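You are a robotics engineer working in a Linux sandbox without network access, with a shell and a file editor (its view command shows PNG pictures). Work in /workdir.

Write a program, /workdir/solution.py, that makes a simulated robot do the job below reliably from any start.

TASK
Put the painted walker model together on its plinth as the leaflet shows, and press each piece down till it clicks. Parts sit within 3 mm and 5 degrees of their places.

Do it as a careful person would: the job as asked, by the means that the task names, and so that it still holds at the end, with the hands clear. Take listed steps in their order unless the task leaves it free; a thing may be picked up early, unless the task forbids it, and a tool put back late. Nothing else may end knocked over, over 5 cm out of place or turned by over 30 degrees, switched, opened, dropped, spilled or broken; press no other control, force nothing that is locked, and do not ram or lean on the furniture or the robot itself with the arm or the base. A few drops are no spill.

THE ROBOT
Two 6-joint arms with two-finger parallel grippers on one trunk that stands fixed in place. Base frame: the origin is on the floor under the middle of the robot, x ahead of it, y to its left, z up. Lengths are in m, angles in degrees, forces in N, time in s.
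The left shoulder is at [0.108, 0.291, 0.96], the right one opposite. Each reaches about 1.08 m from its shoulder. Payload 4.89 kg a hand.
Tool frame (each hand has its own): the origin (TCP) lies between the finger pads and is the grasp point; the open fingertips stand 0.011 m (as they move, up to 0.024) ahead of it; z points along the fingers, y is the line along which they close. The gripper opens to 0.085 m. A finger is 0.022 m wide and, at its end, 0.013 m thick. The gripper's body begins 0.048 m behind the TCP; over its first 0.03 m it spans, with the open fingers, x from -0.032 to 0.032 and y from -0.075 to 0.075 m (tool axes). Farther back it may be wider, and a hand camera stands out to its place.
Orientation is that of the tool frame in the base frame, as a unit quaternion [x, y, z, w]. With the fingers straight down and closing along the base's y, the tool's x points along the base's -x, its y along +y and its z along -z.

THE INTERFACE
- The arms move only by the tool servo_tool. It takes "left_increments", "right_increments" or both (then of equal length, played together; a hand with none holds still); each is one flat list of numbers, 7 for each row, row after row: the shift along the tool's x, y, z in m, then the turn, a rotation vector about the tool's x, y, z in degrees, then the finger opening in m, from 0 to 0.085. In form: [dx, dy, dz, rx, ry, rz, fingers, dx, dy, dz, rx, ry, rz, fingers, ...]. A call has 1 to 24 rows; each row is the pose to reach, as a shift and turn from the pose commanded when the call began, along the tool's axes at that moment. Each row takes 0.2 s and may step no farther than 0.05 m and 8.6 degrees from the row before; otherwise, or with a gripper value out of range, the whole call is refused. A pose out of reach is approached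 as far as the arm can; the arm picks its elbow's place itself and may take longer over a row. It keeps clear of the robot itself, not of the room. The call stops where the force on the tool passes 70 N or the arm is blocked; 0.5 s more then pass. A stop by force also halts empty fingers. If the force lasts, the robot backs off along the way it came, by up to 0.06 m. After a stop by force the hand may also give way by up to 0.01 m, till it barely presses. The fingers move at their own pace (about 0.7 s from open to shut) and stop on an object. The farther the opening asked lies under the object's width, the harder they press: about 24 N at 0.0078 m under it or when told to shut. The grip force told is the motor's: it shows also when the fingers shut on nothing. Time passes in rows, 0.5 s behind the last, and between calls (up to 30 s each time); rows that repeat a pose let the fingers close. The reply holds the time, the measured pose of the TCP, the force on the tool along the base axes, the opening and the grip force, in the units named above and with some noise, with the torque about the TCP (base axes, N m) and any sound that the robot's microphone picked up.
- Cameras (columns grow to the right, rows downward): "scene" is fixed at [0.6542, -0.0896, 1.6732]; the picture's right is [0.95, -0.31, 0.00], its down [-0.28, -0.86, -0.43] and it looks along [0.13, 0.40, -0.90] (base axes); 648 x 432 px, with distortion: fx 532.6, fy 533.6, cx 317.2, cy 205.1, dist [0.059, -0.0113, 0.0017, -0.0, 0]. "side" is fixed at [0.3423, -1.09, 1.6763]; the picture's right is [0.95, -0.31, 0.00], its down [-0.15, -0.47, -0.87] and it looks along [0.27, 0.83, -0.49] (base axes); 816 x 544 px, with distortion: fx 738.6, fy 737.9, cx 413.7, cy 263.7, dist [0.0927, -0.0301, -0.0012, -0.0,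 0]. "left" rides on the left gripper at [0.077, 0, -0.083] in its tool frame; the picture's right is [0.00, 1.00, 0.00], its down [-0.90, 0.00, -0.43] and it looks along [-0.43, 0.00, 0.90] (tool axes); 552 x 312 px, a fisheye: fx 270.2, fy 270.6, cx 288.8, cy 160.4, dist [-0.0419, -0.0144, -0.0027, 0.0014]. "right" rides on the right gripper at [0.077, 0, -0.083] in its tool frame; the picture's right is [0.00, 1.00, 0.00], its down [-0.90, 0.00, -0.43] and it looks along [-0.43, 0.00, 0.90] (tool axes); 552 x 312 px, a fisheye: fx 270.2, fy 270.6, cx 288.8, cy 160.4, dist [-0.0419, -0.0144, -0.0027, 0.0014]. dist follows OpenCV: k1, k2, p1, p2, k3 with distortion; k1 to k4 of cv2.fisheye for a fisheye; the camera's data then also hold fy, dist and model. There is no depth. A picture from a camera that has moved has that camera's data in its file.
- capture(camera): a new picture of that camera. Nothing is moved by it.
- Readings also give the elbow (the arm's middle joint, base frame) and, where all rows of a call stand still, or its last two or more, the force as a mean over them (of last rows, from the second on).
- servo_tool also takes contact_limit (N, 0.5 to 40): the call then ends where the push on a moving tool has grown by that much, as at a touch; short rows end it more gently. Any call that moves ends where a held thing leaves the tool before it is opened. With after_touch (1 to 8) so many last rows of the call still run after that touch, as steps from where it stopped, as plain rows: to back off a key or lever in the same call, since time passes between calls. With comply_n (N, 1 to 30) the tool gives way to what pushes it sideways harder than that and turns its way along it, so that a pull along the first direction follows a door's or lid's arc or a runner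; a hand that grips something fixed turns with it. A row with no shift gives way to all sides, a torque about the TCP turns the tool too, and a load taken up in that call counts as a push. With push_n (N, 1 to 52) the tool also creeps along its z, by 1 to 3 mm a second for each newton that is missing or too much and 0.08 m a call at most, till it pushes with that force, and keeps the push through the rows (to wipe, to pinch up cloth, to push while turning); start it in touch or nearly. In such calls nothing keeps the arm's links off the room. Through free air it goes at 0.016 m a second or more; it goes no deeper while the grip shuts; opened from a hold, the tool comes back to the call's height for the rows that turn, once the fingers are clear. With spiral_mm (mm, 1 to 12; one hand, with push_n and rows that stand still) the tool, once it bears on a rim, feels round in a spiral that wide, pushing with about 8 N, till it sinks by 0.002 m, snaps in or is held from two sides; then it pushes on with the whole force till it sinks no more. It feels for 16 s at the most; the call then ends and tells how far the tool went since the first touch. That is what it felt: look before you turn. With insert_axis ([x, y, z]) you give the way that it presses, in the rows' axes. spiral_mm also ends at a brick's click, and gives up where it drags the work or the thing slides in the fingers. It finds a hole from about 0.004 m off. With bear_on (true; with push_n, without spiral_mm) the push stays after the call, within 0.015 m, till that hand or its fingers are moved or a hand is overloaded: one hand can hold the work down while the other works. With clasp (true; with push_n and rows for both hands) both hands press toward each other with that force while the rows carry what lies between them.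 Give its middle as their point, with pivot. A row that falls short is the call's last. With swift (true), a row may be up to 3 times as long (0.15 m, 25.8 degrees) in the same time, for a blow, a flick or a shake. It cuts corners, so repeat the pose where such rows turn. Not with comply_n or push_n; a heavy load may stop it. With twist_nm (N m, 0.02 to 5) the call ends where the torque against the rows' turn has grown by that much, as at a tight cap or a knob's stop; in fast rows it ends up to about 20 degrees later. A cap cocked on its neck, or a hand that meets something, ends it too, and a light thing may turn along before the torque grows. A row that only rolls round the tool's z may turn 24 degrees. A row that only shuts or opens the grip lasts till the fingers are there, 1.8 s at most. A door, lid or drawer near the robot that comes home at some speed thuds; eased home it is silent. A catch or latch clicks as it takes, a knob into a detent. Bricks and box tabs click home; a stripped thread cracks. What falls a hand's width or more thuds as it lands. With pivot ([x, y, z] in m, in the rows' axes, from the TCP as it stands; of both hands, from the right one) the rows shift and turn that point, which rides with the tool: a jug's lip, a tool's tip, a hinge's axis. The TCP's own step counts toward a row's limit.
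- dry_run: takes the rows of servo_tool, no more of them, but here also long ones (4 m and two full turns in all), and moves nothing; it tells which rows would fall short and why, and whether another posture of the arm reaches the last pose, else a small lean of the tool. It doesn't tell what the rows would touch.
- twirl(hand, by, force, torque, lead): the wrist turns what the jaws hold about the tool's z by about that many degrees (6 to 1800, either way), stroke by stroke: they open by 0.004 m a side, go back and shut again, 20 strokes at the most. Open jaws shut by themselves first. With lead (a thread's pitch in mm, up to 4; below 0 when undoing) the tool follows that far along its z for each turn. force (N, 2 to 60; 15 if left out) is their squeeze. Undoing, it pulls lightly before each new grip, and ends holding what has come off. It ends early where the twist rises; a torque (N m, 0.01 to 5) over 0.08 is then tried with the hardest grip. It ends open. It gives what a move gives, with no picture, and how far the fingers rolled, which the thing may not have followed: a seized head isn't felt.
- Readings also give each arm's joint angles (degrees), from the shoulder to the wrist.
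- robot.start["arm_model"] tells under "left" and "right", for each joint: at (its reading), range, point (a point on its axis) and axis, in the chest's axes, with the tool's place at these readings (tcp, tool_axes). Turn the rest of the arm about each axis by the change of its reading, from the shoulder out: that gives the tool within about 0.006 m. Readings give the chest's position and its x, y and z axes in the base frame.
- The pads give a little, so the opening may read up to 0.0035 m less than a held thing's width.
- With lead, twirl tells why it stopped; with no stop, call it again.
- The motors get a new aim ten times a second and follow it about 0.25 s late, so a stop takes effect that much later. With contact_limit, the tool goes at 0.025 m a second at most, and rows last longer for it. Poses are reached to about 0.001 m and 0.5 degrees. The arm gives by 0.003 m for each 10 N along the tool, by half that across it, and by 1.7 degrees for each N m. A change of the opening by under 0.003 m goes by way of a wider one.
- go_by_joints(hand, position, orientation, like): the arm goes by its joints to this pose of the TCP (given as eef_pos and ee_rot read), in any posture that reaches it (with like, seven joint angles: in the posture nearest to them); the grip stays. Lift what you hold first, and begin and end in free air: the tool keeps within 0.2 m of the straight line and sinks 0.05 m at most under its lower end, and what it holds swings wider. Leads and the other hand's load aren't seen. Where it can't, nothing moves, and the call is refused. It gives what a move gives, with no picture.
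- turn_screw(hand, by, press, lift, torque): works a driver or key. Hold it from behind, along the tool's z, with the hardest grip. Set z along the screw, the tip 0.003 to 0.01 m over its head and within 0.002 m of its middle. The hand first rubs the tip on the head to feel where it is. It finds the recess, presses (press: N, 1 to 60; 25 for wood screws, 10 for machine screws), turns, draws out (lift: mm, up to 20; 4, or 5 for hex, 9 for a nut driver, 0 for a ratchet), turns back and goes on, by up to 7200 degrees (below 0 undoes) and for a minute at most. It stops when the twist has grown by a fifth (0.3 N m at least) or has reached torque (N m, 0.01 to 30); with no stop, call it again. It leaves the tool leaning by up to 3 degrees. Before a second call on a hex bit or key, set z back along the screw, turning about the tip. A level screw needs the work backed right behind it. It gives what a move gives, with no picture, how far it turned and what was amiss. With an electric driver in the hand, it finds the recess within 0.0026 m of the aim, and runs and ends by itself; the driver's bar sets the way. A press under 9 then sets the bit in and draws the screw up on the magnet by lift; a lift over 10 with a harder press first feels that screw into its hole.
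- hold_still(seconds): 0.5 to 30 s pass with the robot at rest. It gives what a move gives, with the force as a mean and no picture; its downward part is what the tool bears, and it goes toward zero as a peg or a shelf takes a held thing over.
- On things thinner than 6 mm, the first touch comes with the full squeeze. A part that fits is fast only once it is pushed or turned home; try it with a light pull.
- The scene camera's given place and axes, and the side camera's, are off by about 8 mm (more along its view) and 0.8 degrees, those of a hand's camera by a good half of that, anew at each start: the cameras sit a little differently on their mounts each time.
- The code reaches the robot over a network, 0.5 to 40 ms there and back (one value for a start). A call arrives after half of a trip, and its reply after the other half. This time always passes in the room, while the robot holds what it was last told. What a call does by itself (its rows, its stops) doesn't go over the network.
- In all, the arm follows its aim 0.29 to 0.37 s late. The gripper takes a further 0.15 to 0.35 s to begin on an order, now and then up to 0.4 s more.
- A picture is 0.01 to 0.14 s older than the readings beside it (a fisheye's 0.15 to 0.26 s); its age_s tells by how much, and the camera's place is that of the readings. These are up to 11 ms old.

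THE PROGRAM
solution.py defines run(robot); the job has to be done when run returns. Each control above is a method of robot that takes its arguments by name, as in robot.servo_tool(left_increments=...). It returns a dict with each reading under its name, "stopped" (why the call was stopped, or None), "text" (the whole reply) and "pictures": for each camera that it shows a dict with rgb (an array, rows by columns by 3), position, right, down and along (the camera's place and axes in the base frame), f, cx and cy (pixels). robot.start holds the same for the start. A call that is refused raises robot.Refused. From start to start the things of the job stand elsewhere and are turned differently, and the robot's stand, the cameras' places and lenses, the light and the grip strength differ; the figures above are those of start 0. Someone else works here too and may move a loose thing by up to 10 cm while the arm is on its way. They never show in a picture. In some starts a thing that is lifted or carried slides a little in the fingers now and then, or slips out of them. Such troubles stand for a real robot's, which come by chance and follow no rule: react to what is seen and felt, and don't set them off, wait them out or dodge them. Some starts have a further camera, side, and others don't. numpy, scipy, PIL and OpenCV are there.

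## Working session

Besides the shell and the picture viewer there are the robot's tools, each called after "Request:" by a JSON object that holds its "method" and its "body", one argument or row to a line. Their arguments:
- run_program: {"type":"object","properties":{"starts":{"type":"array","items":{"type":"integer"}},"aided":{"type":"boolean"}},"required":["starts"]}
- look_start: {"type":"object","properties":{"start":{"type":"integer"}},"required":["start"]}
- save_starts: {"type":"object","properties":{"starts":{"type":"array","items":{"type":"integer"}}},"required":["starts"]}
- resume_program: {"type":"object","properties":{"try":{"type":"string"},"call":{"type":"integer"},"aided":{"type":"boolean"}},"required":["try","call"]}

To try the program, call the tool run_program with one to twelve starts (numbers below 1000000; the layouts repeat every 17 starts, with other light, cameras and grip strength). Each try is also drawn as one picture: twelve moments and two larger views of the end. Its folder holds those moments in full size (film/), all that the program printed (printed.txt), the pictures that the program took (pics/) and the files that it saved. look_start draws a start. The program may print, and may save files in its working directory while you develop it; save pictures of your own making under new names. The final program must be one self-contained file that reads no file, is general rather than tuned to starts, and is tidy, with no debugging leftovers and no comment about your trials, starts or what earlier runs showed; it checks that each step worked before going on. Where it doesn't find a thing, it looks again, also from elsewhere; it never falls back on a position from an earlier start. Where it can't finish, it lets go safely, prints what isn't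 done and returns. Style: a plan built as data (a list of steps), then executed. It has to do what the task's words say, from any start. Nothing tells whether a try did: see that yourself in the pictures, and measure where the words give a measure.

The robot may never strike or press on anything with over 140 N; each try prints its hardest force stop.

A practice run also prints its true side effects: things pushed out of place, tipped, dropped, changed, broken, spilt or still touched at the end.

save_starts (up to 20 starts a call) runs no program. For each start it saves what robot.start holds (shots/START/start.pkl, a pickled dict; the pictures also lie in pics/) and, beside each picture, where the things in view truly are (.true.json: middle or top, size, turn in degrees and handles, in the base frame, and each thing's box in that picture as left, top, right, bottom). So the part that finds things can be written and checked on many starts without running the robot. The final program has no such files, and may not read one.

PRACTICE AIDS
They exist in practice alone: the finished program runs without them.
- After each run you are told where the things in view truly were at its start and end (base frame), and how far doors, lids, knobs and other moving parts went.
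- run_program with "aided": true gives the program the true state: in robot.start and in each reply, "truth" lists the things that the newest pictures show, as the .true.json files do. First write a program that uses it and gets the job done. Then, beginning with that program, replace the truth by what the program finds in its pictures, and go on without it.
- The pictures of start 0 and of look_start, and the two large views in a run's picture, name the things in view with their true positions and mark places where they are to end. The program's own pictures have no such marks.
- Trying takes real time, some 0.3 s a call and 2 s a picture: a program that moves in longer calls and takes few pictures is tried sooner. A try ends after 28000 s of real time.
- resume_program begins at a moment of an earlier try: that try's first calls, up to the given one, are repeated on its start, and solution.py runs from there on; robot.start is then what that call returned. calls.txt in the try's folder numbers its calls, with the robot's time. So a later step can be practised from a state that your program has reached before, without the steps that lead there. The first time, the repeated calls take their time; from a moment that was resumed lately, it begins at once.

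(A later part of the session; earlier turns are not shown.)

```bash
cd /workdir; wc -l src/*; cat dev/build.py; cat src/10_math.py src/20_shape.py
```

```text
   60 src/10_math.py
  143 src/20_shape.py
   82 src/30_parts.py
   83 src/35_kit.py
   33 src/40_hand.py
  228 src/50_view.py
  215 src/60_find.py
  143 src/70_arm.py
  254 src/80_room.py
  438 src/90_job.py
 1679 total
import glob, re, sys
src = ''.join(open(f).read() for f in sorted(glob.glob('/workdir/src/[0-9]*.py')))
if 'final' in sys.argv:
    src = re.sub(r'(?m)^ *#@.*\n', '', src)
else:
    src = re.sub(r'(?m)^( *)#@ ', r'\1', src) + open('/workdir/dev/rec_tail.py').read()
    for extra in sys.argv[1:]: src += open(extra).read()
compile(src, 'solution.py', 'exec')
open('/workdir/solution.py', 'w').write(src)
print(src.count('\n'), 'lines')
import contextlib
import itertools
from collections import Counter
from dataclasses import dataclass
from functools import cache, cached_property

import cv2
import numpy as np
from scipy.optimize import least_squares
from scipy.spatial import ConvexHull, cKDTree
from scipy.spatial.distance import cdist
from scipy.spatial.transform import Rotation

X, Y, Z = np.eye(3)
inv = np.linalg.inv
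norm = np.linalg.norm


# --------------------------------------------------------------------------------------
# Poses: 4 x 4 matrices, lengths in mm, angles in degrees
# --------------------------------------------------------------------------------------

def unit(v):
    return v / (norm(v, axis=-1, keepdims=True) + 1e-12)


def pose(position=(0, 0, 0), rotation=np.eye(3)):
    T = np.eye(4)
    T[:3, :3], T[:3, 3] = rotation, position
    return T


def turn(rotvec):
    return pose(rotation=cv2.Rodrigues(np.radians(np.asarray(rotvec, float)))[0])


def twist(six):
    """The pose given by a shift and a rotation vector."""
    return pose(six[:3]) @ turn(six[3:6])


def untwist(T):
    return np.r_[T[:3, 3], Rotation.from_matrix(T[:3, :3]).as_rotvec(degrees=True)]


def apply(T, points):
    return np.asarray(points) @ T[:3, :3].T + T[:3, 3]


def bearing(v):
    return np.degrees(np.arctan2(v[1], v[0]))


def angle(a, b):
    return np.degrees(np.arccos(np.clip(unit(a) @ unit(b), -1, 1)))


def lattice(*axes):
    return np.stack(np.meshgrid(*axes, indexing="ij"), -1).astype(float)


# --------------------------------------------------------------------------------------
# Solids: a paint and a stack of rings of corners, convex as a whole
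# --------------------------------------------------------------------------------------

def prism(paint, z0, z1, *corners):
    return paint, np.array([[(x, y, z) for x, y in corners] for z in (z0, z1)], float)


def box(paint, x0, x1, y0, y1, z0, z1):
    return prism(paint, z0, z1, (x0, y0), (x1, y0), (x1, y1), (x0, y1))


def block(paint, x, y, half_x, half_y, z0, z1):
    return box(paint, x - half_x, x + half_x, y - half_y, y + half_y, z0, z1)


def lathe(paint, x, y, *profile, sides=16):
    """A round solid about an upright axis; the profile lists (height, radius)."""
    a = np.arange(sides) * 2 * np.pi / sides
    ring = np.c_[np.cos(a), np.sin(a), 0 * a] * 2 / (1 + np.cos(np.pi / sides))
    return paint, np.array([ring * r + (x, y, z) for z, r in profile])


def rod(paint, start, end, radius, end_radius=None, sides=12):
    way = np.subtract(end, start)
    w = unit(way)
    u = unit(np.cross(w, Z if abs(w[2]) < 0.9 else X))
    rings = lathe(paint, 0, 0, (0, radius), (norm(way), end_radius or radius), sides=sides)[1]
    return paint, rings @ [u, np.cross(w, u), w] + start


def tab(x, y, z, half_x, half_y):
    """A square stud with a chamfered top."""
    foot = block("stud", x, y, half_x, half_y, z, z + STUD - 2.5)[1]
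    top = block("stud", x, y, half_x - 1.2, half_y - 1.2, z, z + STUD)[1][1:]
    return "stud", np.concatenate([foot, top])


def pin(x, y, z, radius):
    """A round stud with a chamfered top."""
    return lathe("stud", x, y, (z, radius), (z + STUD - 2.5, radius), (z + STUD, radius - 1), sides=10)


def moved(T, solid):
    return solid[0], apply(T, solid[1])


class Shape:
    """A rigid body made of convex solids, with its faces and points along its edges."""

    def __init__(self, solids):
        self.solids = solids
        normals, offsets, paints, edges, self.faces = [], [], [], [], []
        for paint, rings in solids:
            levels, sides, _ = rings.shape
            ahead = np.roll(rings, -1, 1)
            walls = np.cross(ahead[1:] - rings[:-1], rings[1:] - ahead[:-1]).reshape(-1, 3)
            caps = np.cross(rings[[0, -1]], ahead[[0, -1]]).sum(1)
            on_face = np.r_[rings[[0, -1], 0], rings[:-1].reshape(-1, 3)]
            n = unit(np.r_[caps, walls])
            n *= np.sign(((on_face - rings.mean((0, 1))) * n).sum(1))[:, None]
            first = len(normals)
            face = first + np.r_[np.zeros(sides), 2 + np.arange(len(walls)), np.ones(sides)]
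            face = face.astype(int).reshape(levels + 1, sides)
            for level, i in itertools.product(range(levels), range(sides)):
                edges.append((rings[level, i], ahead[level, i], face[level, i], face[level + 1, i]))
                if level < levels - 1:
                    edges.append((rings[level, i], rings[level + 1, i], face[level + 1, i - 1], face[level + 1, i]))
            self.faces.append(slice(first, first + len(n)))
            normals += list(n)
            offsets += list((n * on_face).sum(1))
            paints += [paint] * len(n)
        self.normals, self.offsets, self.paints = np.array(normals), np.array(offsets), np.array(paints + [""])
        self.corners = np.concatenate([rings.reshape(-1, 3) for _, rings in solids])
        self.middle = (self.corners.min(0) + self.corners.max(0)) / 2
        self.radius = norm(self.corners - self.middle, axis=1).max()

        start, end, left, right = map(np.array, zip(*edges))
        length = norm(end - start, axis=1)
        count = np.maximum(1, np.round(length / 2)).astype(int)
        edge = np.repeat(np.arange(len(count)), count)
        share = np.concatenate([(np.arange(c) + 0.5) / c for c in count])
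        self.edge_points = start[edge] + (end - start)[edge] * share[:, None]
        self.edge_ways = unit(end - start)[edge]
        self.edge_lengths = (length / count)[edge]
        self.edge_normals = self.normals[left[edge]], self.normals[right[edge]]

    def cast(self, origin, ways):
        """Distance to, and number of, the first face that each ray meets (inf and -1 for none)."""
        slope = (self.normals @ ways.T).astype(np.float32)
        slope[slope == 0] = 1e-9
        far = (self.offsets - self.normals @ origin).astype(np.float32)[:, None] / slope
        entry, leave = np.where(slope < 0, far, -np.inf), np.where(slope > 0, far, np.inf)
        distance, face = np.full(len(ways), np.inf), np.full(len(ways), -1)
        for own in self.faces:
            enter = entry[own].max(0)
            hit = np.flatnonzero((enter > 0) & (enter < np.minimum(leave[own].min(0), distance)))
            distance[hit], face[hit] = enter[hit], own.start + entry[own, hit].argmax(0)
        return distance, face

    def clearance(self, points):
        """How far each point lies outside the shape (at the least); below 0 inside it."""
        beyond = self.normals @ points.T - self.offsets[:, None]
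        return np.min([beyond[own].max(0) for own in self.faces], 0)

    def outline(self, eye):
        """The edges that show from a place: points, their directions, and weights."""
        rays = self.edge_points - eye
        left, right = self.edge_normals
        front_left, front_right = (left * rays).sum(1) < 0, (right * rays).sum(1) < 0
        i = np.flatnonzero((front_left != front_right) | (front_left & ((left * right).sum(1) < 0.6)))
        i = i[self.cast(eye, unit(rays[i]))[0] > norm(rays[i], axis=1) - 0.4]
        across = np.cross(unit(rays[i]), self.edge_ways[i])
        a, b = np.split(self.cast(eye, unit(np.r_[rays[i] + 0.6 * unit(across), rays[i] - 0.6 * unit(across)]))[1], 2)
        one_paint = self.paints[a] == self.paints[b]
        shows = ~one_paint | ((a >= 0) & ((self.normals[a] * self.normals[b]).sum(1) < 0.6))
        weights = norm(across, axis=1) * self.edge_lengths[i] * np.where(one_paint, 0.2, 0.5)
        return self.edge_points[i][shows], self.edge_ways[i][shows], weights[shows]

    def skin(self, eye, pitch):
        """Points spread over what shows from a place, with their face numbers."""
        w = unit(self.middle - eye)
        u = unit(np.cross(w, X if abs(w[0]) < 0.7 else Y))
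        span = np.arange(-self.radius, self.radius, pitch)
        ways = unit(self.middle - eye + lattice(span, span).reshape(-1, 2) @ [u, np.cross(w, u)])
        distance, face = self.cast(eye, ways)
        return eye + ways[face >= 0] * distance[face >= 0, None], face[face >= 0]

    @cached_property
    def centroid(self):
        spans = (np.arange(low + 0.5, high, 1.5) for low, high in zip(self.corners.min(0), self.corners.max(0)))
        points = lattice(*spans).reshape(-1, 3)
        return points[self.clearance(points) < 0].mean(0)

    @cached_property
    def cloud(self):
        """Points about 3 mm apart all over the surface."""
        eyes = self.middle + 2000 * unit(lattice(*[(-1, 1)] * 3).reshape(-1, 3))
        points = np.concatenate([self.edge_points] + [self.skin(eye, 3)[0] for eye in eyes])
        points = points[self.clearance(points) > -0.5]
        return points[np.unique(np.round(points / 3), axis=0, return_index=True)[1]]
```

```bash
cd /workdir; cat src/30_parts.py src/35_kit.py src/40_hand.py
```

```text
# --------------------------------------------------------------------------------------
# The kit. Each part stands on z = 0 and faces -y.
# --------------------------------------------------------------------------------------

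STUD = 7.5
SAND = 21.2


def plinth():
    return [block("brown", 0, 0, 74.4, 59.4, 0, 16.7), block("sand", 0, 0, 69.3, 54.4, 16.7, SAND),
            tab(-20, 0, SAND, 3.5, 7), tab(20, 0, SAND, 7, 3.5),
            lathe("blue", 58.9, -42.6, (SAND, 9.9), (45, 9.9)),
            moved(pose((-54.8, -40, 0)) @ turn(13.4 * Z), block("clay", 0, 0, 10.2, 10.2, SAND, 40.2))]


def leg(paint):
    return [box(paint, -11.6, 11.6, -20.5, 13.8, 0, 10), block(paint, 0, 0, 8.1, 8.8, 10, 38.2),
            box(paint, -7.2, 7.2, -12.4, -9.3, 33, 47.7), block("iron", 0, 0, 6.7, 6.7, 38.2, 57.1),
            rod("steel", (-9.3, 0, 40.4), (9.3, 0, 40.4), 6.7), rod("iron", (-9, 0, 13.2), (9, 0, 13.2), 5.5),
            tab(0, 0, 57.1, 3.9, 3.9),
            *[box("iron", x - 2.5, x + 2.5, -24.6, -20.5, 0.4, 5) for x in (-8, 0, 8)],
            *[rod("steel", (x, 10, 10), (x, 8.2, 33), 1.3, sides=6) for x in (-4.5, 4.5)]]


def hip():
    return [block("iron", 0, 0, 29.5, 10.7, 0, 13), lathe("steel", 0, 0, (13, 10.5), (17.5, 10.5)),
            block("cream", 0, 0, 7.7, 12.4, 0.5, 12), rod("brass", (-31.2, 0, 6.5), (31.2, 0, 6.5), 5.3),
            tab(0, 0, 17.3, 6.9, 4.4)]


def torso():
    return [block("green", 0, 0, 22.3, 16.5, 0, 37), tab(0, 0, 37.2, 7.9, 3.9),
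            box("iron", -12.9, 12.9, -39.8, -16.5, 0.5, 5), tab(0, -29.7, 5.2, 5.9, 3.4),
            box("iron", -19.2, 19.2, 16.5, 39, 0.5, 5), tab(0, 29, 5.2, 9.8, 2.8),
            box("iron", -40.5, -22.3, -8.6, 8.6, 14, 21.5), tab(-32.8, 0, 21.3, 3, 5.4),
            box("iron", 22.3, 40.5, -8.6, 8.6, 14, 21.5), tab(32.8, 0, 21.3, 4.4, 3.4),
            box("red", -16.9, -13, -16.9, -16.5, 3.8, 35.7), box("yellow", 13, 16.9, -16.9, -16.5, 3.8, 35.7)]


def arm(side):
    x = 8.4 * side
    solids = [block("green", -1.05 * side, 0, 17.2, 9.7, 40.1, 50.9), pin(0.45 * side, 0, 50.9, 3.3),
              block("iron", x, 0, 5.5, 6.5, 14.8, 40.1), box("green", x - 9, x + 9, -31.7, 10.5, 0, 14.8),
              rod("steel", (x, -24.7, 14.8), (x, -7.6, 40.1), 1.2, sides=6),
              rod("brass", (x + 9 * side, 2, 7.7), (x + 10.7 * side, 2, 7.7), 5.3)]
    if side < 0:
        return solids + [rod("steel", (x, -31.7, 7.7), (x, -55.7, 7.7), 7.2, 0.3)]
    jaw = [[(3.2, -31.7), (8.7, -31.7), (10.8, -43.6), (6.2, -43.6)],
           [(6.2, -43.6), (10.8, -43.6), (3.8, -53), (2.8, -53)]]
    return solids + [prism("steel", 3.9, 11.2, *[(x + k * a, b) for a, b in piece]) for piece in jaw for k in (-1, 1)]


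def cockpit():
    return [block("cream", 0, 0, 11.7, 11.6, 0, 22.2), box("cyan", -8.6, 8.6, -11.8, -11.6, 11.8, 18.5),
            lathe("orange", 0, -2.7, (22.2, 4.9), (28.2, 4.7), (30.9, 3), (32.2, 1), sides=12)]


def engine():
    return [block("black", 0, 0, 20.5, 10, 0, 25), block("grille", 0, 0, 15.9, 10.4, 3, 20.4),
            pin(-12, 0, 25, 2.8), pin(12, 0, 25, 2.8)]


def pipe():
    return [lathe("copper", 0, 0, (0, 6.4), (22, 6.4)), lathe("copper", 0, 0, (22, 7.3), (23.5, 5.4)),
            lathe("copper", 0, 0, (23.5, 5.4), (35, 5.4)), lathe("copper", 0, 0, (35, 5.4), (37.4, 6.6)),
            lathe("black", 0, 0, (37.4, 4.4), (37.5, 4.4))]


def dome(paint):
    return [lathe(paint, 0, 0, (0, 13.8), (2, 13.8), (8, 12.9), (12, 10.9), (14.7, 6.5), (16, 3), sides=20)]


def pod():
    return [block("white", 0, 0, 16.5, 10.5, 0, 14.9), pin(0, 0, 15.1, 2.8),
            *[rod("red", (x, -12.7, 7.9), (x, 12.7, 7.9), 2.7, sides=8) for x in (-9.9, 0, 9.9)]]


def dish():
    return [lathe("iron", 0, 0, (0, 6.4), (11.1, 6.4)), lathe("steel", 0, 0, (11.1, 4), (19.4, 14), sides=20),
            lathe("brass", 0, 0, (19.4, 0.7), (24.6, 1.5), sides=6)]



@dataclass(frozen=True)
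class Grip:
    """Where the pads go on a standing part: about the upright through (x, y), down to the
    height `low`, closing along `bearing` (0 for x, 90 for y) till they are `width` apart."""
    bearing: float
    width: float
    low: float
    x: float = 0
    y: float = 0


@dataclass(frozen=True, eq=False)
class Rest:
    """One way in which a shape can lie on a table at z = 0."""
    pose: np.ndarray


UPRIGHT = Rest(np.eye(4))


@dataclass(frozen=True, eq=False)
class Kind:
    """A sort of part. It looks the same again after a turn by `period`; 0 if it is round."""
    name: str
    shape: Shape
    period: float
    grips: tuple = ()

    @cached_property
    def twins(self):
        return [turn(yaw * Z) for yaw in np.arange(0, 360, self.period or 15)]

    @cached_property
    def falls(self):
        """The ways in which the part can lie when it has fallen over: on those faces of its
        hull that bring its weight lower than any face near them does."""
        faces = ConvexHull(self.shape.corners).equations
        downs, heights = faces[:, :3], -faces @ np.r_[self.shape.centroid, 1]
        taken, rests = [-Z], []
        for i in np.argsort(heights):
            lowest = heights[i] < heights[downs @ downs[i] > 0.94].min() + 0.01
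            steady = (faces @ np.r_[self.shape.centroid + heights[i] * downs[i], 1]).max() < 0.01
            if lowest and steady and all(angle(apply(twin, downs[i]), down) > 20 for twin in self.twins for down in taken):
                taken.append(downs[i])
                down = downs[i] if self.period else np.array([norm(downs[i, :2]), 0, downs[i, 2]])
                T = turn(angle(down, -Z) * unit(np.cross(down + 1e-9 * X, -Z)))
                lying = apply(T, self.shape.corners)
                rests.append(Rest(pose(-np.r_[apply(T, self.shape.middle)[:2], lying[:, 2].min()]) @ T))
        return rests


LEG_GRIPS = Grip(0, 18, 27), Grip(90, 20.5, 20, y=-1.5)
ARM_GRIPS = Grip(90, 19.8, 36), Grip(0, 34.4, 40)
DOME_GRIPS = Grip(90, 27.5, 1.2),

PLINTH = Kind("plinth", Shape(plinth()), 360)
RED_LEG = Kind("red leg", Shape(leg("red")), 360, LEG_GRIPS)
YELLOW_LEG = Kind("yellow leg", Shape(leg("yellow")), 360, LEG_GRIPS)
HIP = Kind("hip block", Shape(hip()), 180, (Grip(90, 22, 2), Grip(0, 60, 2)))
TORSO = Kind("torso", Shape(torso()), 360, (Grip(90, 33.9, 15), Grip(0, 45, 30)))
ENGINE = Kind("engine", Shape(engine()), 180, (Grip(0, 42, 5, y=3), Grip(90, 21, 3)))
COCKPIT = Kind("cockpit", Shape(cockpit()), 360, (Grip(0, 25, 4, y=-2), Grip(90, 25, 3)))
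PIPE = Kind("exhaust pipe", Shape(pipe()), 0, (Grip(90, 13.6, 12),))
DRILL_ARM = Kind("drill arm", Shape(arm(-1)), 360, ARM_GRIPS)
CLAW_ARM = Kind("claw arm", Shape(arm(1)), 360, ARM_GRIPS)
RED_DOME = Kind("red dome", Shape(dome("red")), 0, DOME_GRIPS)
YELLOW_DOME = Kind("yellow dome", Shape(dome("yellow")), 0, DOME_GRIPS)
POD = Kind("signal pod", Shape(pod()), 180, (Grip(0, 33.9, 4), Grip(90, 22, 2)))
DISH = Kind("radar dish", Shape(dish()), 0, (Grip(90, 27.8, 6),))

# The leaflet: each part in its turn, with its place on the plinth.
LEAFLET = [
    (RED_LEG, (-20, 0, 22.2)), (YELLOW_LEG, (20, 0, 22.2)),
    (HIP, (0, 0, 80.4)),
    (TORSO, (0, 0, 98.5)),
    (ENGINE, (0, 29, 104.5)), (COCKPIT, (0, -30, 104.5)),
    (PIPE, (-12, 29, 130.3)), (PIPE, (12, 29, 130.3)),
    (DRILL_ARM, (-43.5, 0, 80.5)), (CLAW_ARM, (43.5, 0, 80.5)),
    (RED_DOME, (-44, 0, 132.5)), (YELLOW_DOME, (44, 0, 132.5)),
    (POD, (0, 0, 136.6)), (DISH, (0, 0, 152.6)),
]

# --------------------------------------------------------------------------------------
# The gripper, in its tool frame
# --------------------------------------------------------------------------------------

def fingertip(opening):
    """How far the fingertips stand ahead of the TCP; they swing forward as they close."""
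    return np.sqrt(57.15 ** 2 - (opening / 2 - 5.5) ** 2) - 32.9


@cache
def gripper(opening):
    inner, tip = opening / 2, fingertip(opening)
    link = prism("", -19.5, 19.5, (-88, 6), (-88, 19), (tip - 41, inner + 14), (tip - 41, inner - 1))
    finger = [box("", -11, 11, inner, inner + 7.5, tip - 37.5, tip),
              box("", -11, 11, inner + 7.5, inner + 13.5, tip - 40, tip - 6),
              box("", -14, 14, inner + 5, inner + 31, tip - 58, tip - 41),
              box("", -14, 14, 54, 78, -98, -36),
              ("", link[1][..., ::-1])]
    return Shape(finger + [moved(turn(180 * Z), solid) for solid in finger] + [block("", 0, 0, 20, 42, -100, -49)])



@cache
def whole_hand(opening):
    """All that can touch things: the gripper, the sloping backs of its fingers, camera, plug and wrist."""
    inner, tip = opening / 2, fingertip(opening)
    outline = prism("", -13, 13, (tip - 6, inner + 7), (tip - 6, inner + 13), (tip - 28, inner + 33),
                    (tip - 58, inner + 33), (tip - 58, inner + 7))
    back = "", outline[1][..., ::-1]
    return Shape(gripper(opening).solids + [
        back, moved(turn(180 * Z), back), box("", 30, 100, -22, 22, -122, -83), box("", -56, -30, -22, 22, -127, -85),
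        lathe("", 0, 0, (-190, 46), (-98, 46), sides=8), lathe("", 0, 0, (-300, 62), (-180, 62), sides=8)])
```

```bash
cd /workdir; cat src/50_view.py src/60_find.py
```

```text
# --------------------------------------------------------------------------------------
# Pictures
# --------------------------------------------------------------------------------------

def camera_pose(picture):
    axes = Rotation.from_matrix(np.column_stack([picture[k] for k in ("right", "down", "along")]))
    return pose(1000 * np.asarray(picture["position"]), axes.as_matrix())


class View:
    """A picture and its camera. `hand` is the (shape, pose) of the fingers that show in it."""

    def __init__(self, picture, told=None, hand=None, balance=1):
        self.rgb, self.hand, self.balance = picture["rgb"], hand, balance
        self.focal = np.array([picture["f"], picture["fy"]])
        self.centre = np.array([picture["cx"], picture["cy"]])
        self.dist = np.asarray(picture["dist"], float)
        self.fisheye = picture["model"] == "fisheye"
        self.told = camera_pose(picture) if told is None else told
        self.remount(np.zeros(6))

    def remount(self, mount):
        """Correct the camera's told place by a shift and turn in its own axes."""
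        self.pose = self.told @ twist(mount)
        self.eye = self.pose[:3, 3]

    def bend(self, t):
        k, t2 = self.dist, t * t
        return 1 + t2 * (k[0] + t2 * (k[1] + t2 * (k[2] + t2 * k[3])))

    def project(self, points):
        q = (points - self.eye) @ self.pose[:3, :3]
        if self.fisheye:
            r = np.hypot(q[..., 0], q[..., 1]) + 1e-9
            t = np.minimum(np.arctan2(r, q[..., 2]), 1.5)
            xy = q[..., :2] * (t * self.bend(t) / r)[..., None]
        else:
            k = self.dist
            a, b = np.moveaxis(np.clip(q[..., :2] / np.maximum(q[..., 2:], 1e-6), -1, 1), -1, 0)
            r2 = a * a + b * b
            g = 1 + r2 * (k[0] + r2 * (k[1] + r2 * k[4])) + 2 * (k[2] * b + k[3] * a)
            xy = np.stack([a * g + k[3] * r2, b * g + k[2] * r2], -1)
        return xy * self.focal + self.centre

    def on_level(self, pixels, z):
        """Where the rays through these pixels of a fisheye meet a level plane."""
        xy = (pixels - self.centre) / self.focal
        t = r = norm(xy, axis=-1, keepdims=True) + 1e-9
        for _ in range(8):
            t = r / self.bend(t)
        rays = np.concatenate([xy * np.sin(t) / r, np.cos(t)], -1) @ self.pose[:3, :3].T
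        return self.eye + rays * (z - self.eye[2]) / rays[..., 2:]

    @cached_property
    def smooth(self):
        return cv2.GaussianBlur(self.rgb.astype(np.float32), (0, 0), 0.6)

    def colours(self, pixels):
        return read(self.smooth, pixels) * np.float32(self.balance)

    @cached_property
    def streaks(self):
        return streaks(self.smooth, 0.02)

    @cached_property
    def busy(self):
        """1 where the picture is crowded with edges, as on things and not on the bare table."""
        light = cv2.GaussianBlur(np.log(self.smooth + 20), (0, 0), 0.8)
        slope = norm(np.dstack([cv2.Sobel(light, -1, *order, scale=1 / 8) for order in ((1, 0), (0, 1))]), axis=2)
        disc = cv2.getStructuringElement(cv2.MORPH_ELLIPSE, (15, 15))
        return cv2.morphologyEx((slope > 0.035).astype(np.uint8), cv2.MORPH_CLOSE, disc)

    @cached_property
    def frame(self):
        """1 where the lens gives a picture."""
        mask = np.zeros(self.rgb.shape[:2], np.uint8)
        mask[3:-3, 3:-3] = 1
        if self.fisheye:
            rows, columns = np.indices(mask.shape)
            mask[np.hypot(columns - mask.shape[1] / 2, rows - mask.shape[0] / 2) > 0.47 * mask.shape[1]] = 0
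        return mask

    @cached_property
    def free(self):
        """1 where the picture shows the room, and not the camera's own hand."""
        mask = self.frame.copy()
        if self.hand:
            shape, T = self.hand
            for _, rings in shape.solids:
                corners = apply(T, rings.reshape(-1, 3))
                pixels = self.project((corners[:, None] + corners).reshape(-1, 3) / 2)
                cv2.fillConvexPoly(mask, cv2.convexHull(np.round(pixels).astype(np.int32)), 0)
        return cv2.erode(mask, np.ones((9, 9), np.uint8))

    def shows(self, points, others=()):
        """Which points lie in the picture, hidden neither by the hand nor by other (shape, pose)."""
        shown = read(self.frame, self.project(points)[None], cv2.INTER_NEAREST)[0] > 0
        rays = points - self.eye
        depth, ways = norm(rays, axis=1), unit(rays)
        for shape, T in [*others, *filter(None, [self.hand])]:
            near = shown & (norm(np.cross(ways, apply(T, shape.middle) - self.eye), axis=1) < shape.radius)
            if near.any():
                shown[near] = shape.cast(apply(inv(T), self.eye), ways[near] @ T[:3, :3])[0] > depth[near] - 1
        return shown


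def read(image, pixels, interpolation=cv2.INTER_LINEAR):
    return cv2.remap(image, pixels.astype(np.float32), None, interpolation)


def white_balance(views, site):
    """The gains that give the plinth's sand its own colour and brightness."""
    sand = apply(site, lattice(np.arange(-35, 36, 2), np.arange(18, 45, 2), [SAND])[:, :, 0])
    seen = np.concatenate([read(view.rgb, view.project(sand)).reshape(-1, 3) for view in views])
    return np.divide((183, 153, 110), np.maximum(np.median(seen, 0), 20))


def calibrate(views, site):
    """Find how a hand's camera really sits on its mount: so that all its pictures show the grains
    of the plinth's sand in the same places. Gives its shift and turn, and the sand's rise."""
    pitch, half = 0.5, 14
    grid = lattice(np.arange(-95, 95, pitch), np.arange(-85, 85, pitch), [SAND])[:, :, 0]
    spots = [(round((x + 95) / pitch), round((y + 85) / pitch))
             for x in range(-54, 55, 12) for y in range(-42, 43, 12)
             if not (abs(x) > 40 and y < -20) and not (abs(x) < 36 and abs(y) < 14)]
    ground = apply(site, grid)
    guess = np.zeros(7)
    for reach in (30, 6, 2):
        grains = []
        for view in views:
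            view.remount(guess)
            grey = read(view.smooth, view.project(ground + guess[6] * Z), cv2.INTER_CUBIC).mean(2)
            grains.append(cv2.GaussianBlur(grey, (0, 0), 1) - cv2.GaussianBlur(grey, (0, 0), 4))
        matches = []
        for (i, first), (j, second) in itertools.combinations(enumerate(views), 2):
            pairs = []
            for a, b in spots:
                wide = half + reach
                fit = cv2.matchTemplate(grains[j][a - wide:a + wide + 1, b - wide:b + wide + 1],
                                        grains[i][a - half:a + half + 1, b - half:b + half + 1], cv2.TM_CCOEFF_NORMED)
                _, best, _, (c, r) = cv2.minMaxLoc(fit)
                if best > 0.6 and 0 < min(c, r) and max(c, r) < 2 * reach:
                    shift = r + summit(*fit[r - 1:r + 2, c]) - reach, c + summit(*fit[r, c - 1:c + 2]) - reach, 0
                    pairs.append(apply(site, grid[a, b] + pitch * np.array([(0, 0, 0), shift])) + guess[6] * Z)
            if pairs:
                here, there = np.array(pairs).transpose(1, 0, 2)
                matches.append((first, first.project(here), second, second.project(there)))
        if sum(len(match[1]) for match in matches) < 40:
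            return None

        def misfit(six_and_level):
            for view in views:
                view.remount(six_and_level)
            z = ground[0, 0, 2] + six_and_level[6]
            gaps = [(one.on_level(p, z) - other.on_level(q, z))[:, :2].ravel() for one, p, other, q in matches]
            return np.r_[np.concatenate(gaps), six_and_level * (0.05, 0.05, 0.05, 0.4, 0.4, 0.4, 0.05)]

        guess = least_squares(misfit, guess, loss="cauchy", f_scale=1 if reach > 6 else 0.25).x
    for view in views:
        view.remount(guess)
    return guess


def summit(before, peak, after):
    """Where a parabola through three samples peaks, counted from the middle one."""
    return 0.5 * (before - after) / np.minimum(before - 2 * peak + after, -1e-9)


def trace(view, points, ways, reach):
    """Look for an edge within `reach` pixels across each model edge. Gives the change of the
    pixel distance per mm that the point moves, that distance, and the edge's contrast."""
    pixels = view.project(points)
    per_mm = np.stack([view.project(points + 0.01 * axis) - pixels for axis in (X, Y, Z)], 1) / 0.01
    along = unit(np.einsum("ij,ijk->ik", ways, per_mm))
    across = along[:, ::-1] * (-1, 1)
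    steps = np.arange(-reach - 1, reach + 1.01, 0.5)
    line = pixels[:, None] + steps[:, None] * across[:, None]
    profile = sum(read(view.smooth, line + k * along[:, None], cv2.INTER_CUBIC) for k in (-1, 0, 1)) / 3
    slope = norm(profile[:, 2:] - profile[:, :-2], axis=2)
    inner, steps = slope[:, 1:-1], steps[2:-2]
    peaks = (inner >= slope[:, 2:]) & (inner > slope[:, :-2])
    appeal = peaks * np.sqrt(inner) * np.exp(-0.5 * (steps / (0.6 * reach)) ** 2)
    best, each = appeal.argmax(1), np.arange(len(points))
    found = peaks[each, best]
    offset = steps[best] + 0.5 * summit(*(slope[each, best + k] for k in range(3)))
    return np.einsum("ijk,ik->ij", per_mm, across), np.where(found, offset, 0), found * inner[each, best]


def edges_in(view, shape, T, others):
    points, ways, weights = shape.outline(apply(inv(T), view.eye))
    points = apply(T, points)
    shown = view.shows(points, others) if len(points) else []
    return points[shown], ways[shown] @ T[:3, :3].T, weights[shown]


def around(pitch, rings=1):
    """Shifts on a square grid, as starts for `align`."""
    steps = pitch * np.arange(-rings, rings + 1)
    return lattice(steps, steps, *[[0]] * 4).reshape(-1, 6)


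def align(shape, T, views, others, doubt, pivot=None, starts=around(0, 0)):
    """Move a shape from the pose T till its edges lie on those in the pictures. `doubt` tells how
    far it may be off in each shift and turn, in the axes of `pivot` (level, if not given); the
    search begins at each of `starts`, and the best fit is taken."""
    pivot = pose(apply(T, shape.middle)) if pivot is None else pivot
    edges = [(view, *edges_in(view, shape, T, others)) for view in views]
    edges = [edge for edge in edges if len(edge[1])]
    stiffness, fits = 1 / np.square(doubt), [(-np.inf, np.zeros(6))]
    for change in np.array(starts if edges else [], float):
        for reach in (4, 3, 2.5, 2, 2):
            move, terms = pivot @ twist(change) @ inv(pivot), []
            for view, points, ways, weights in edges:
                points = apply(move, points)
                gain, offsets, contrast = trace(view, points, ways @ move[:3, :3].T, reach)
                gain, lever = gain @ pivot[:3, :3], apply(inv(pivot), points) - change[:3]
                terms.append((np.c_[gain, np.radians(np.cross(lever, gain))], offsets, weights * np.minimum(contrast / 20, 1)))
            rows, offsets, weights = map(np.concatenate, zip(*terms))
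            step = np.zeros(6)
            for slack in (0.5, 0.35, 0.25, 0.25):
                trust = weights / (1 + ((offsets - rows @ step) / (slack * reach)) ** 2)
                step = np.linalg.solve(rows.T @ (rows * trust[:, None]) + np.diag(stiffness),
                                       rows.T @ (trust * offsets) - stiffness * change)
            change += step
        fits.append((trust.sum() - stiffness @ change ** 2, change))
    #@ globals()['FITS'] = fits
    return pivot @ twist(max(fits, key=lambda fit: fit[0])[1]) @ inv(pivot) @ T

# --------------------------------------------------------------------------------------
# Finding things
# --------------------------------------------------------------------------------------

# Each paint: redness and its spread, yellowness and its spread, brightness when facing up.
PAINTS = {
    "sand": (18, 6, 35, 7, 140), "brown": (14, 9, 16, 11, 95), "clay": (37, 8, 45, 8, 105),
    "blue": (-19, 10, -42, 16, 145), "red": (88, 22, 53, 14, 105), "yellow": (20, 12, 76, 17, 185),
    "green": (-19, 7, 25, 8, 112), "cream": (8, 6, 22, 8, 195), "orange": (52, 16, 75, 16, 160),
    "cyan": (-16, 12, -5, 14, 145), "black": (2, 6, 2, 7, 76), "grille": (20, 10, 52, 20, 130),
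    "iron": (-1, 6, 2, 7, 95), "steel": (2, 6, 5, 7, 140), "stud": (1, 6, 4, 7, 195),
    "copper": (42, 13, 46, 14, 135), "white": (0, 5, 1, 7, 245), "brass": (19, 10, 55, 18, 125),
}


def tones(rgb):
    """Redness, yellowness and log brightness."""
    r, g, b = np.moveaxis(rgb, -1, 0)
    light = (r + g + b) / 3
    return 100 * (r - g) / (light + 20), 100 * ((r + g) / 2 - b) / (light + 20), np.log(light + 1)


def likeness(tone, paint, facing_up):
    """From 0 to 1: how much these tones look like the paint, on a top (1) or on a side (0)."""
    red, red_spread, yellow, yellow_spread, light = PAINTS[paint]
    shade = np.abs(tone[2] - np.log(light * (0.55 + 0.45 * facing_up), dtype=np.float32))
    return np.exp(-0.5 * (((tone[0] - red) / red_spread) ** 2 + ((tone[1] - yellow) / yellow_spread) ** 2
                          + (np.maximum(shade - 0.15, 0) / 0.3) ** 2))


def streaks(image, faint):
    """Cosine and sine of twice the direction in which the image changes; near 0 where the change
    is faint beside the brightness."""
    dx, dy = (cv2.Sobel(np.log(image + 20), -1, *order, scale=1 / 8) for order in ((1, 0), (0, 1)))
    xx, yy, xy = (cv2.transform(product, np.ones((1, 3))) for product in (dx * dx, dy * dy, dx * dy))
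    return np.dstack([xx - yy, 2 * xy]) / (xx + yy + faint ** 2)[..., None]


def rate(shape, T, views, others):
    """From 0 to 1: how well the pictures show this shape's edges and paints at the pose T."""
    edges, colours = np.zeros(2), {}
    for view in views:
        points, ways, weights = edges_in(view, shape, T, others)
        if not len(points):
            continue
        sharpness = (200 / norm(apply(T, shape.middle) - view.eye)) ** 2
        pixels = view.project(points)
        u, v = unit(view.project(points + 0.1 * ways) - pixels).T
        response = (read(view.streaks, pixels[None])[0] * np.c_[v * v - u * u, -2 * u * v]).sum(1)
        edges += sharpness * np.array([weights @ response, weights.sum()])

        points, faces = shape.skin(apply(inv(T), view.eye), max(2, shape.radius / 16))
        shown = view.shows(apply(T, points), others)
        if shown.any():
            tone = np.array(tones(view.colours(view.project(apply(T, points[shown]))[None])[0]))
            paints, up = shape.paints[faces[shown]], np.clip(shape.normals[faces[shown]] @ T[2, :3], 0, 1)
            for paint in set(paints):
                own = paints == paint
                sums = np.array([likeness(tone[:, own], paint, up[own]).sum(), own.sum()])
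                colours[paint] = colours.get(paint, 0) + sharpness * sums
    if not colours:
        return 0.0
    matched, area = np.array(list(colours.values())).T
    colour = np.exp(np.average(np.log(0.05 + 0.95 * matched / area), weights=np.sqrt(area)))
    return float(np.sqrt(max(edges[0] / edges[1], 0) * colour))


class Overview:
    """Pictures merged on level slices over a stretch of the table, to search it densely."""

    def __init__(self, views, site, half_size, pitch=2.0):
        self.views, self.axes, self.pitch, self.slices = views, pose(rotation=site[:3, :3]), pitch, {}
        self.grid = apply(site, lattice(*(np.arange(-half, half, pitch) for half in half_size), [0])[:, :, 0])

    def slice(self, level):
        """For the slice at this height: the merged streaks, and the cells, shares and tones of
        the samples that the views give of it. Near and steep views count the most."""
        if level not in self.slices:
            images, weights = [], []
            for view in self.views:
                pixels, rays = view.project(self.grid + level * Z), view.eye - self.grid - level * Z
                quality = rays[..., 2] / np.einsum("...i,...i", rays, rays)
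                weights.append(read(view.free, pixels, cv2.INTER_NEAREST) * quality * quality * quality)
                images.append(view.colours(pixels))
            shares = (np.array(weights) / (sum(weights) + 1e-15)).astype(np.float32)
            merged = sum(share[..., None] * streaks(image, 0.035) for share, image in zip(shares, images))
            counts = shares > 0.08
            cells = (np.flatnonzero(counts) % shares[0].size).astype(np.int32)
            self.slices[level] = merged, cells, shares[counts], tones(np.array(images)[counts])
        return self.slices[level]

    def paint(self, level, paint, facing_up):
        merged, cells, shares, tone = self.slice(level)
        sums = np.bincount(cells, shares * likeness(tone, paint, facing_up), merged.size // 2)
        return sums.astype(np.float32).reshape(merged.shape[:2])

    def guesses(self, shape, rest, turns, count):
        """The likeliest poses of a shape that lies as `rest` says, turned by up to `turns` degrees."""
        (spots, paints, ups), (marks, ways) = template(shape, rest)
        rim = int(2 * shape.radius / self.pitch)

        def padded(image):
            return cv2.copyMakeBorder(image, rim, rim, rim, rim, cv2.BORDER_CONSTANT)

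        def shifted(image, point):
            a, b = rim + np.round(point[:2] / self.pitch).astype(int)
            return image[a:a + self.grid.shape[0], b:b + self.grid.shape[1]]

        keys = [(4 * round(spot[2] / 4), paint, up) for spot, paint, up in zip(spots, paints, ups)]
        amounts = Counter(paints.tolist())
        paint_maps = {key: padded(self.paint(*key)) for key in set(keys)}
        levels = [4 * round(mark[2] / 4) for mark in marks]
        edge_maps = {level: cv2.split(padded(self.slice(level)[0])) for level in set(levels)}
        yaws = np.arange(0, max(turns, 1), min(15, 150 * self.pitch / shape.radius))
        scores = []
        for yaw in yaws:
            R = turn(yaw * Z)
            matched = dict.fromkeys(amounts, 0)
            for key, spot in zip(keys, apply(R, spots)):
                matched[key[1]] += shifted(paint_maps[key], spot)
            colour = np.exp(sum(np.log(0.05 + matched[paint] / amount) * amount for paint, amount in amounts.items()) / len(spots))
            edge = sum(shifted(edge_maps[level][0], mark) * float(u * u - v * v)
                       - shifted(edge_maps[level][1], mark) * float(2 * u * v)
                       for level, mark, (u, v, _) in zip(levels, apply(R, marks), apply(R, ways)))
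            scores.append(colour * np.maximum(edge, 0) / len(marks))
        scores, found = np.array(scores), []
        while len(found) < count and scores.max() > 0:
            k, a, b = np.unravel_index(scores.argmax(), scores.shape)
            found.append((scores[k, a, b], pose(self.grid[a, b]) @ self.axes @ turn(yaws[k] * Z) @ rest.pose))
            gap = np.abs(yaws - yaws[k])
            scores[np.minimum(gap, turns - gap) < 35, max(a - 6, 0):a + 7, max(b - 6, 0):b + 7] = 0
        return found


@cache
def template(shape, rest):
    """Some points on a lying shape's paints and on its edges, as they show from above."""
    lying = Shape([moved(rest.pose, solid) for solid in shape.solids])
    eyes = lying.middle + 400 * np.array([Z] + [apply(turn(a * Z), (0.5, 0, 0.87)) for a in range(15, 360, 60)])
    spots, faces = map(np.concatenate, zip(*(lying.skin(eye, lying.radius / 14) for eye in eyes)))
    _, paint, amount = np.unique(lying.paints[faces], return_inverse=True, return_counts=True)
    order = np.argsort(paint, kind="stable")
    i = order[spread(amount[paint[order]] ** -0.3, 48)]
    marks, ways, weights = lying.outline(lying.middle + 2000 * Z)
    j = spread(weights, 48)
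    return ((spots[i], lying.paints[faces[i]], (lying.normals[faces[i], 2] > 0.7).astype(int)),
            (marks[j], unit(ways[j] * (1, 1, 0))))


def spread(weights, count):
    """So many indices, evenly spread by weight."""
    return np.searchsorted(np.cumsum(weights), (np.arange(count) + 0.5) / count * weights.sum())


ON_TABLE = 4, 4, 0.01, 0.01, 0.01, 8
ASKEW = 4, 4, 2, 6, 6, 8


@dataclass(eq=False)
class Sighting:
    """A pose at which the pictures may show a part, how far that may be off, and how well they do."""
    kind: Kind
    pose: np.ndarray
    doubt: tuple = ON_TABLE
    rating: float = 0

    @property
    def middle(self):
        return apply(self.pose, self.kind.shape.middle)

    def agrees(self, T, shift, degrees):
        """Whether the part at the pose T would be within so many mm and degrees of this one."""
        between = inv(T) @ self.pose
        spin = bearing(between[:3, 0]) + self.kind.period / 2
        spin = spin % self.kind.period - self.kind.period / 2 if self.kind.period else 0
        return norm(between[:3, 3]) < shift and max(angle(between[:3, 2], Z), abs(spin)) < degrees

    def overlaps(self, shape, T):
        if norm(self.middle - apply(T, shape.middle)) > self.kind.shape.radius + shape.radius:
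            return False
        return np.mean(shape.clearance(apply(inv(T) @ self.pose, self.kind.shape.cloud[::5])) < 0) > 0.03

    def examine(self, views, others, starts=around(0, 0)):
        """Refine the pose and the rating with the nearest views."""
        views = sorted((view for view in views if view.shows(self.middle[None], others)[0]),
                       key=lambda view: norm(view.eye - self.middle))[:4]
        self.pose = align(self.kind.shape, self.pose, views, others, self.doubt, starts=starts)
        self.rating = rate(self.kind.shape, self.pose, views, others)
        return self


def leaflet_in(views, plinth):
    """The foot of the leaflet, as a pose with its x along it: the long line behind the plinth
    beyond which the table turns to bright paper."""
    lines = [plinth @ turn(yaw * Z) @ pose(y * Y) for yaw in np.arange(-30, 30, 1.5) for y in range(200, 450, 3)]
    marks = lattice((4, -4), np.arange(-150, 151, 15), [0])[:, :, 0, (1, 0, 2)].reshape(-1, 3)
    points, rises = np.array([apply(T, marks) for T in lines]), []
    for view in views:
        pixels = view.project(points)
        blue = np.where(read(view.free, pixels, cv2.INTER_NEAREST), np.log(read(view.smooth, pixels)[..., 2] + 20), np.nan)
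        rises.append(np.subtract(*np.split(blue, 2, axis=1)))
    rises = np.hstack(rises)
    return lines[np.argmax(np.nansum(np.clip(rises, -0.15, 0.15), 1) / (np.isfinite(rises).sum(1) + 20))]


def clutter_in(views, site, half_size):
    """Points above the table that every view shows as busy: things that are not of the kit."""
    grid = apply(site, lattice(*(np.arange(-half, half, 4) for half in half_size), np.arange(12, 70, 8)))
    seen = busy = 0
    for view in views:
        pixels = view.project(grid.reshape(len(grid), -1, 3))
        free = read(view.free, pixels, cv2.INTER_NEAREST)
        seen, busy = seen + free, busy + free * read(view.busy, pixels, cv2.INTER_NEAREST)
    return grid[np.cumprod(((seen > 1) & (busy == seen)).reshape(grid.shape[:3]), 2) > 0]
```

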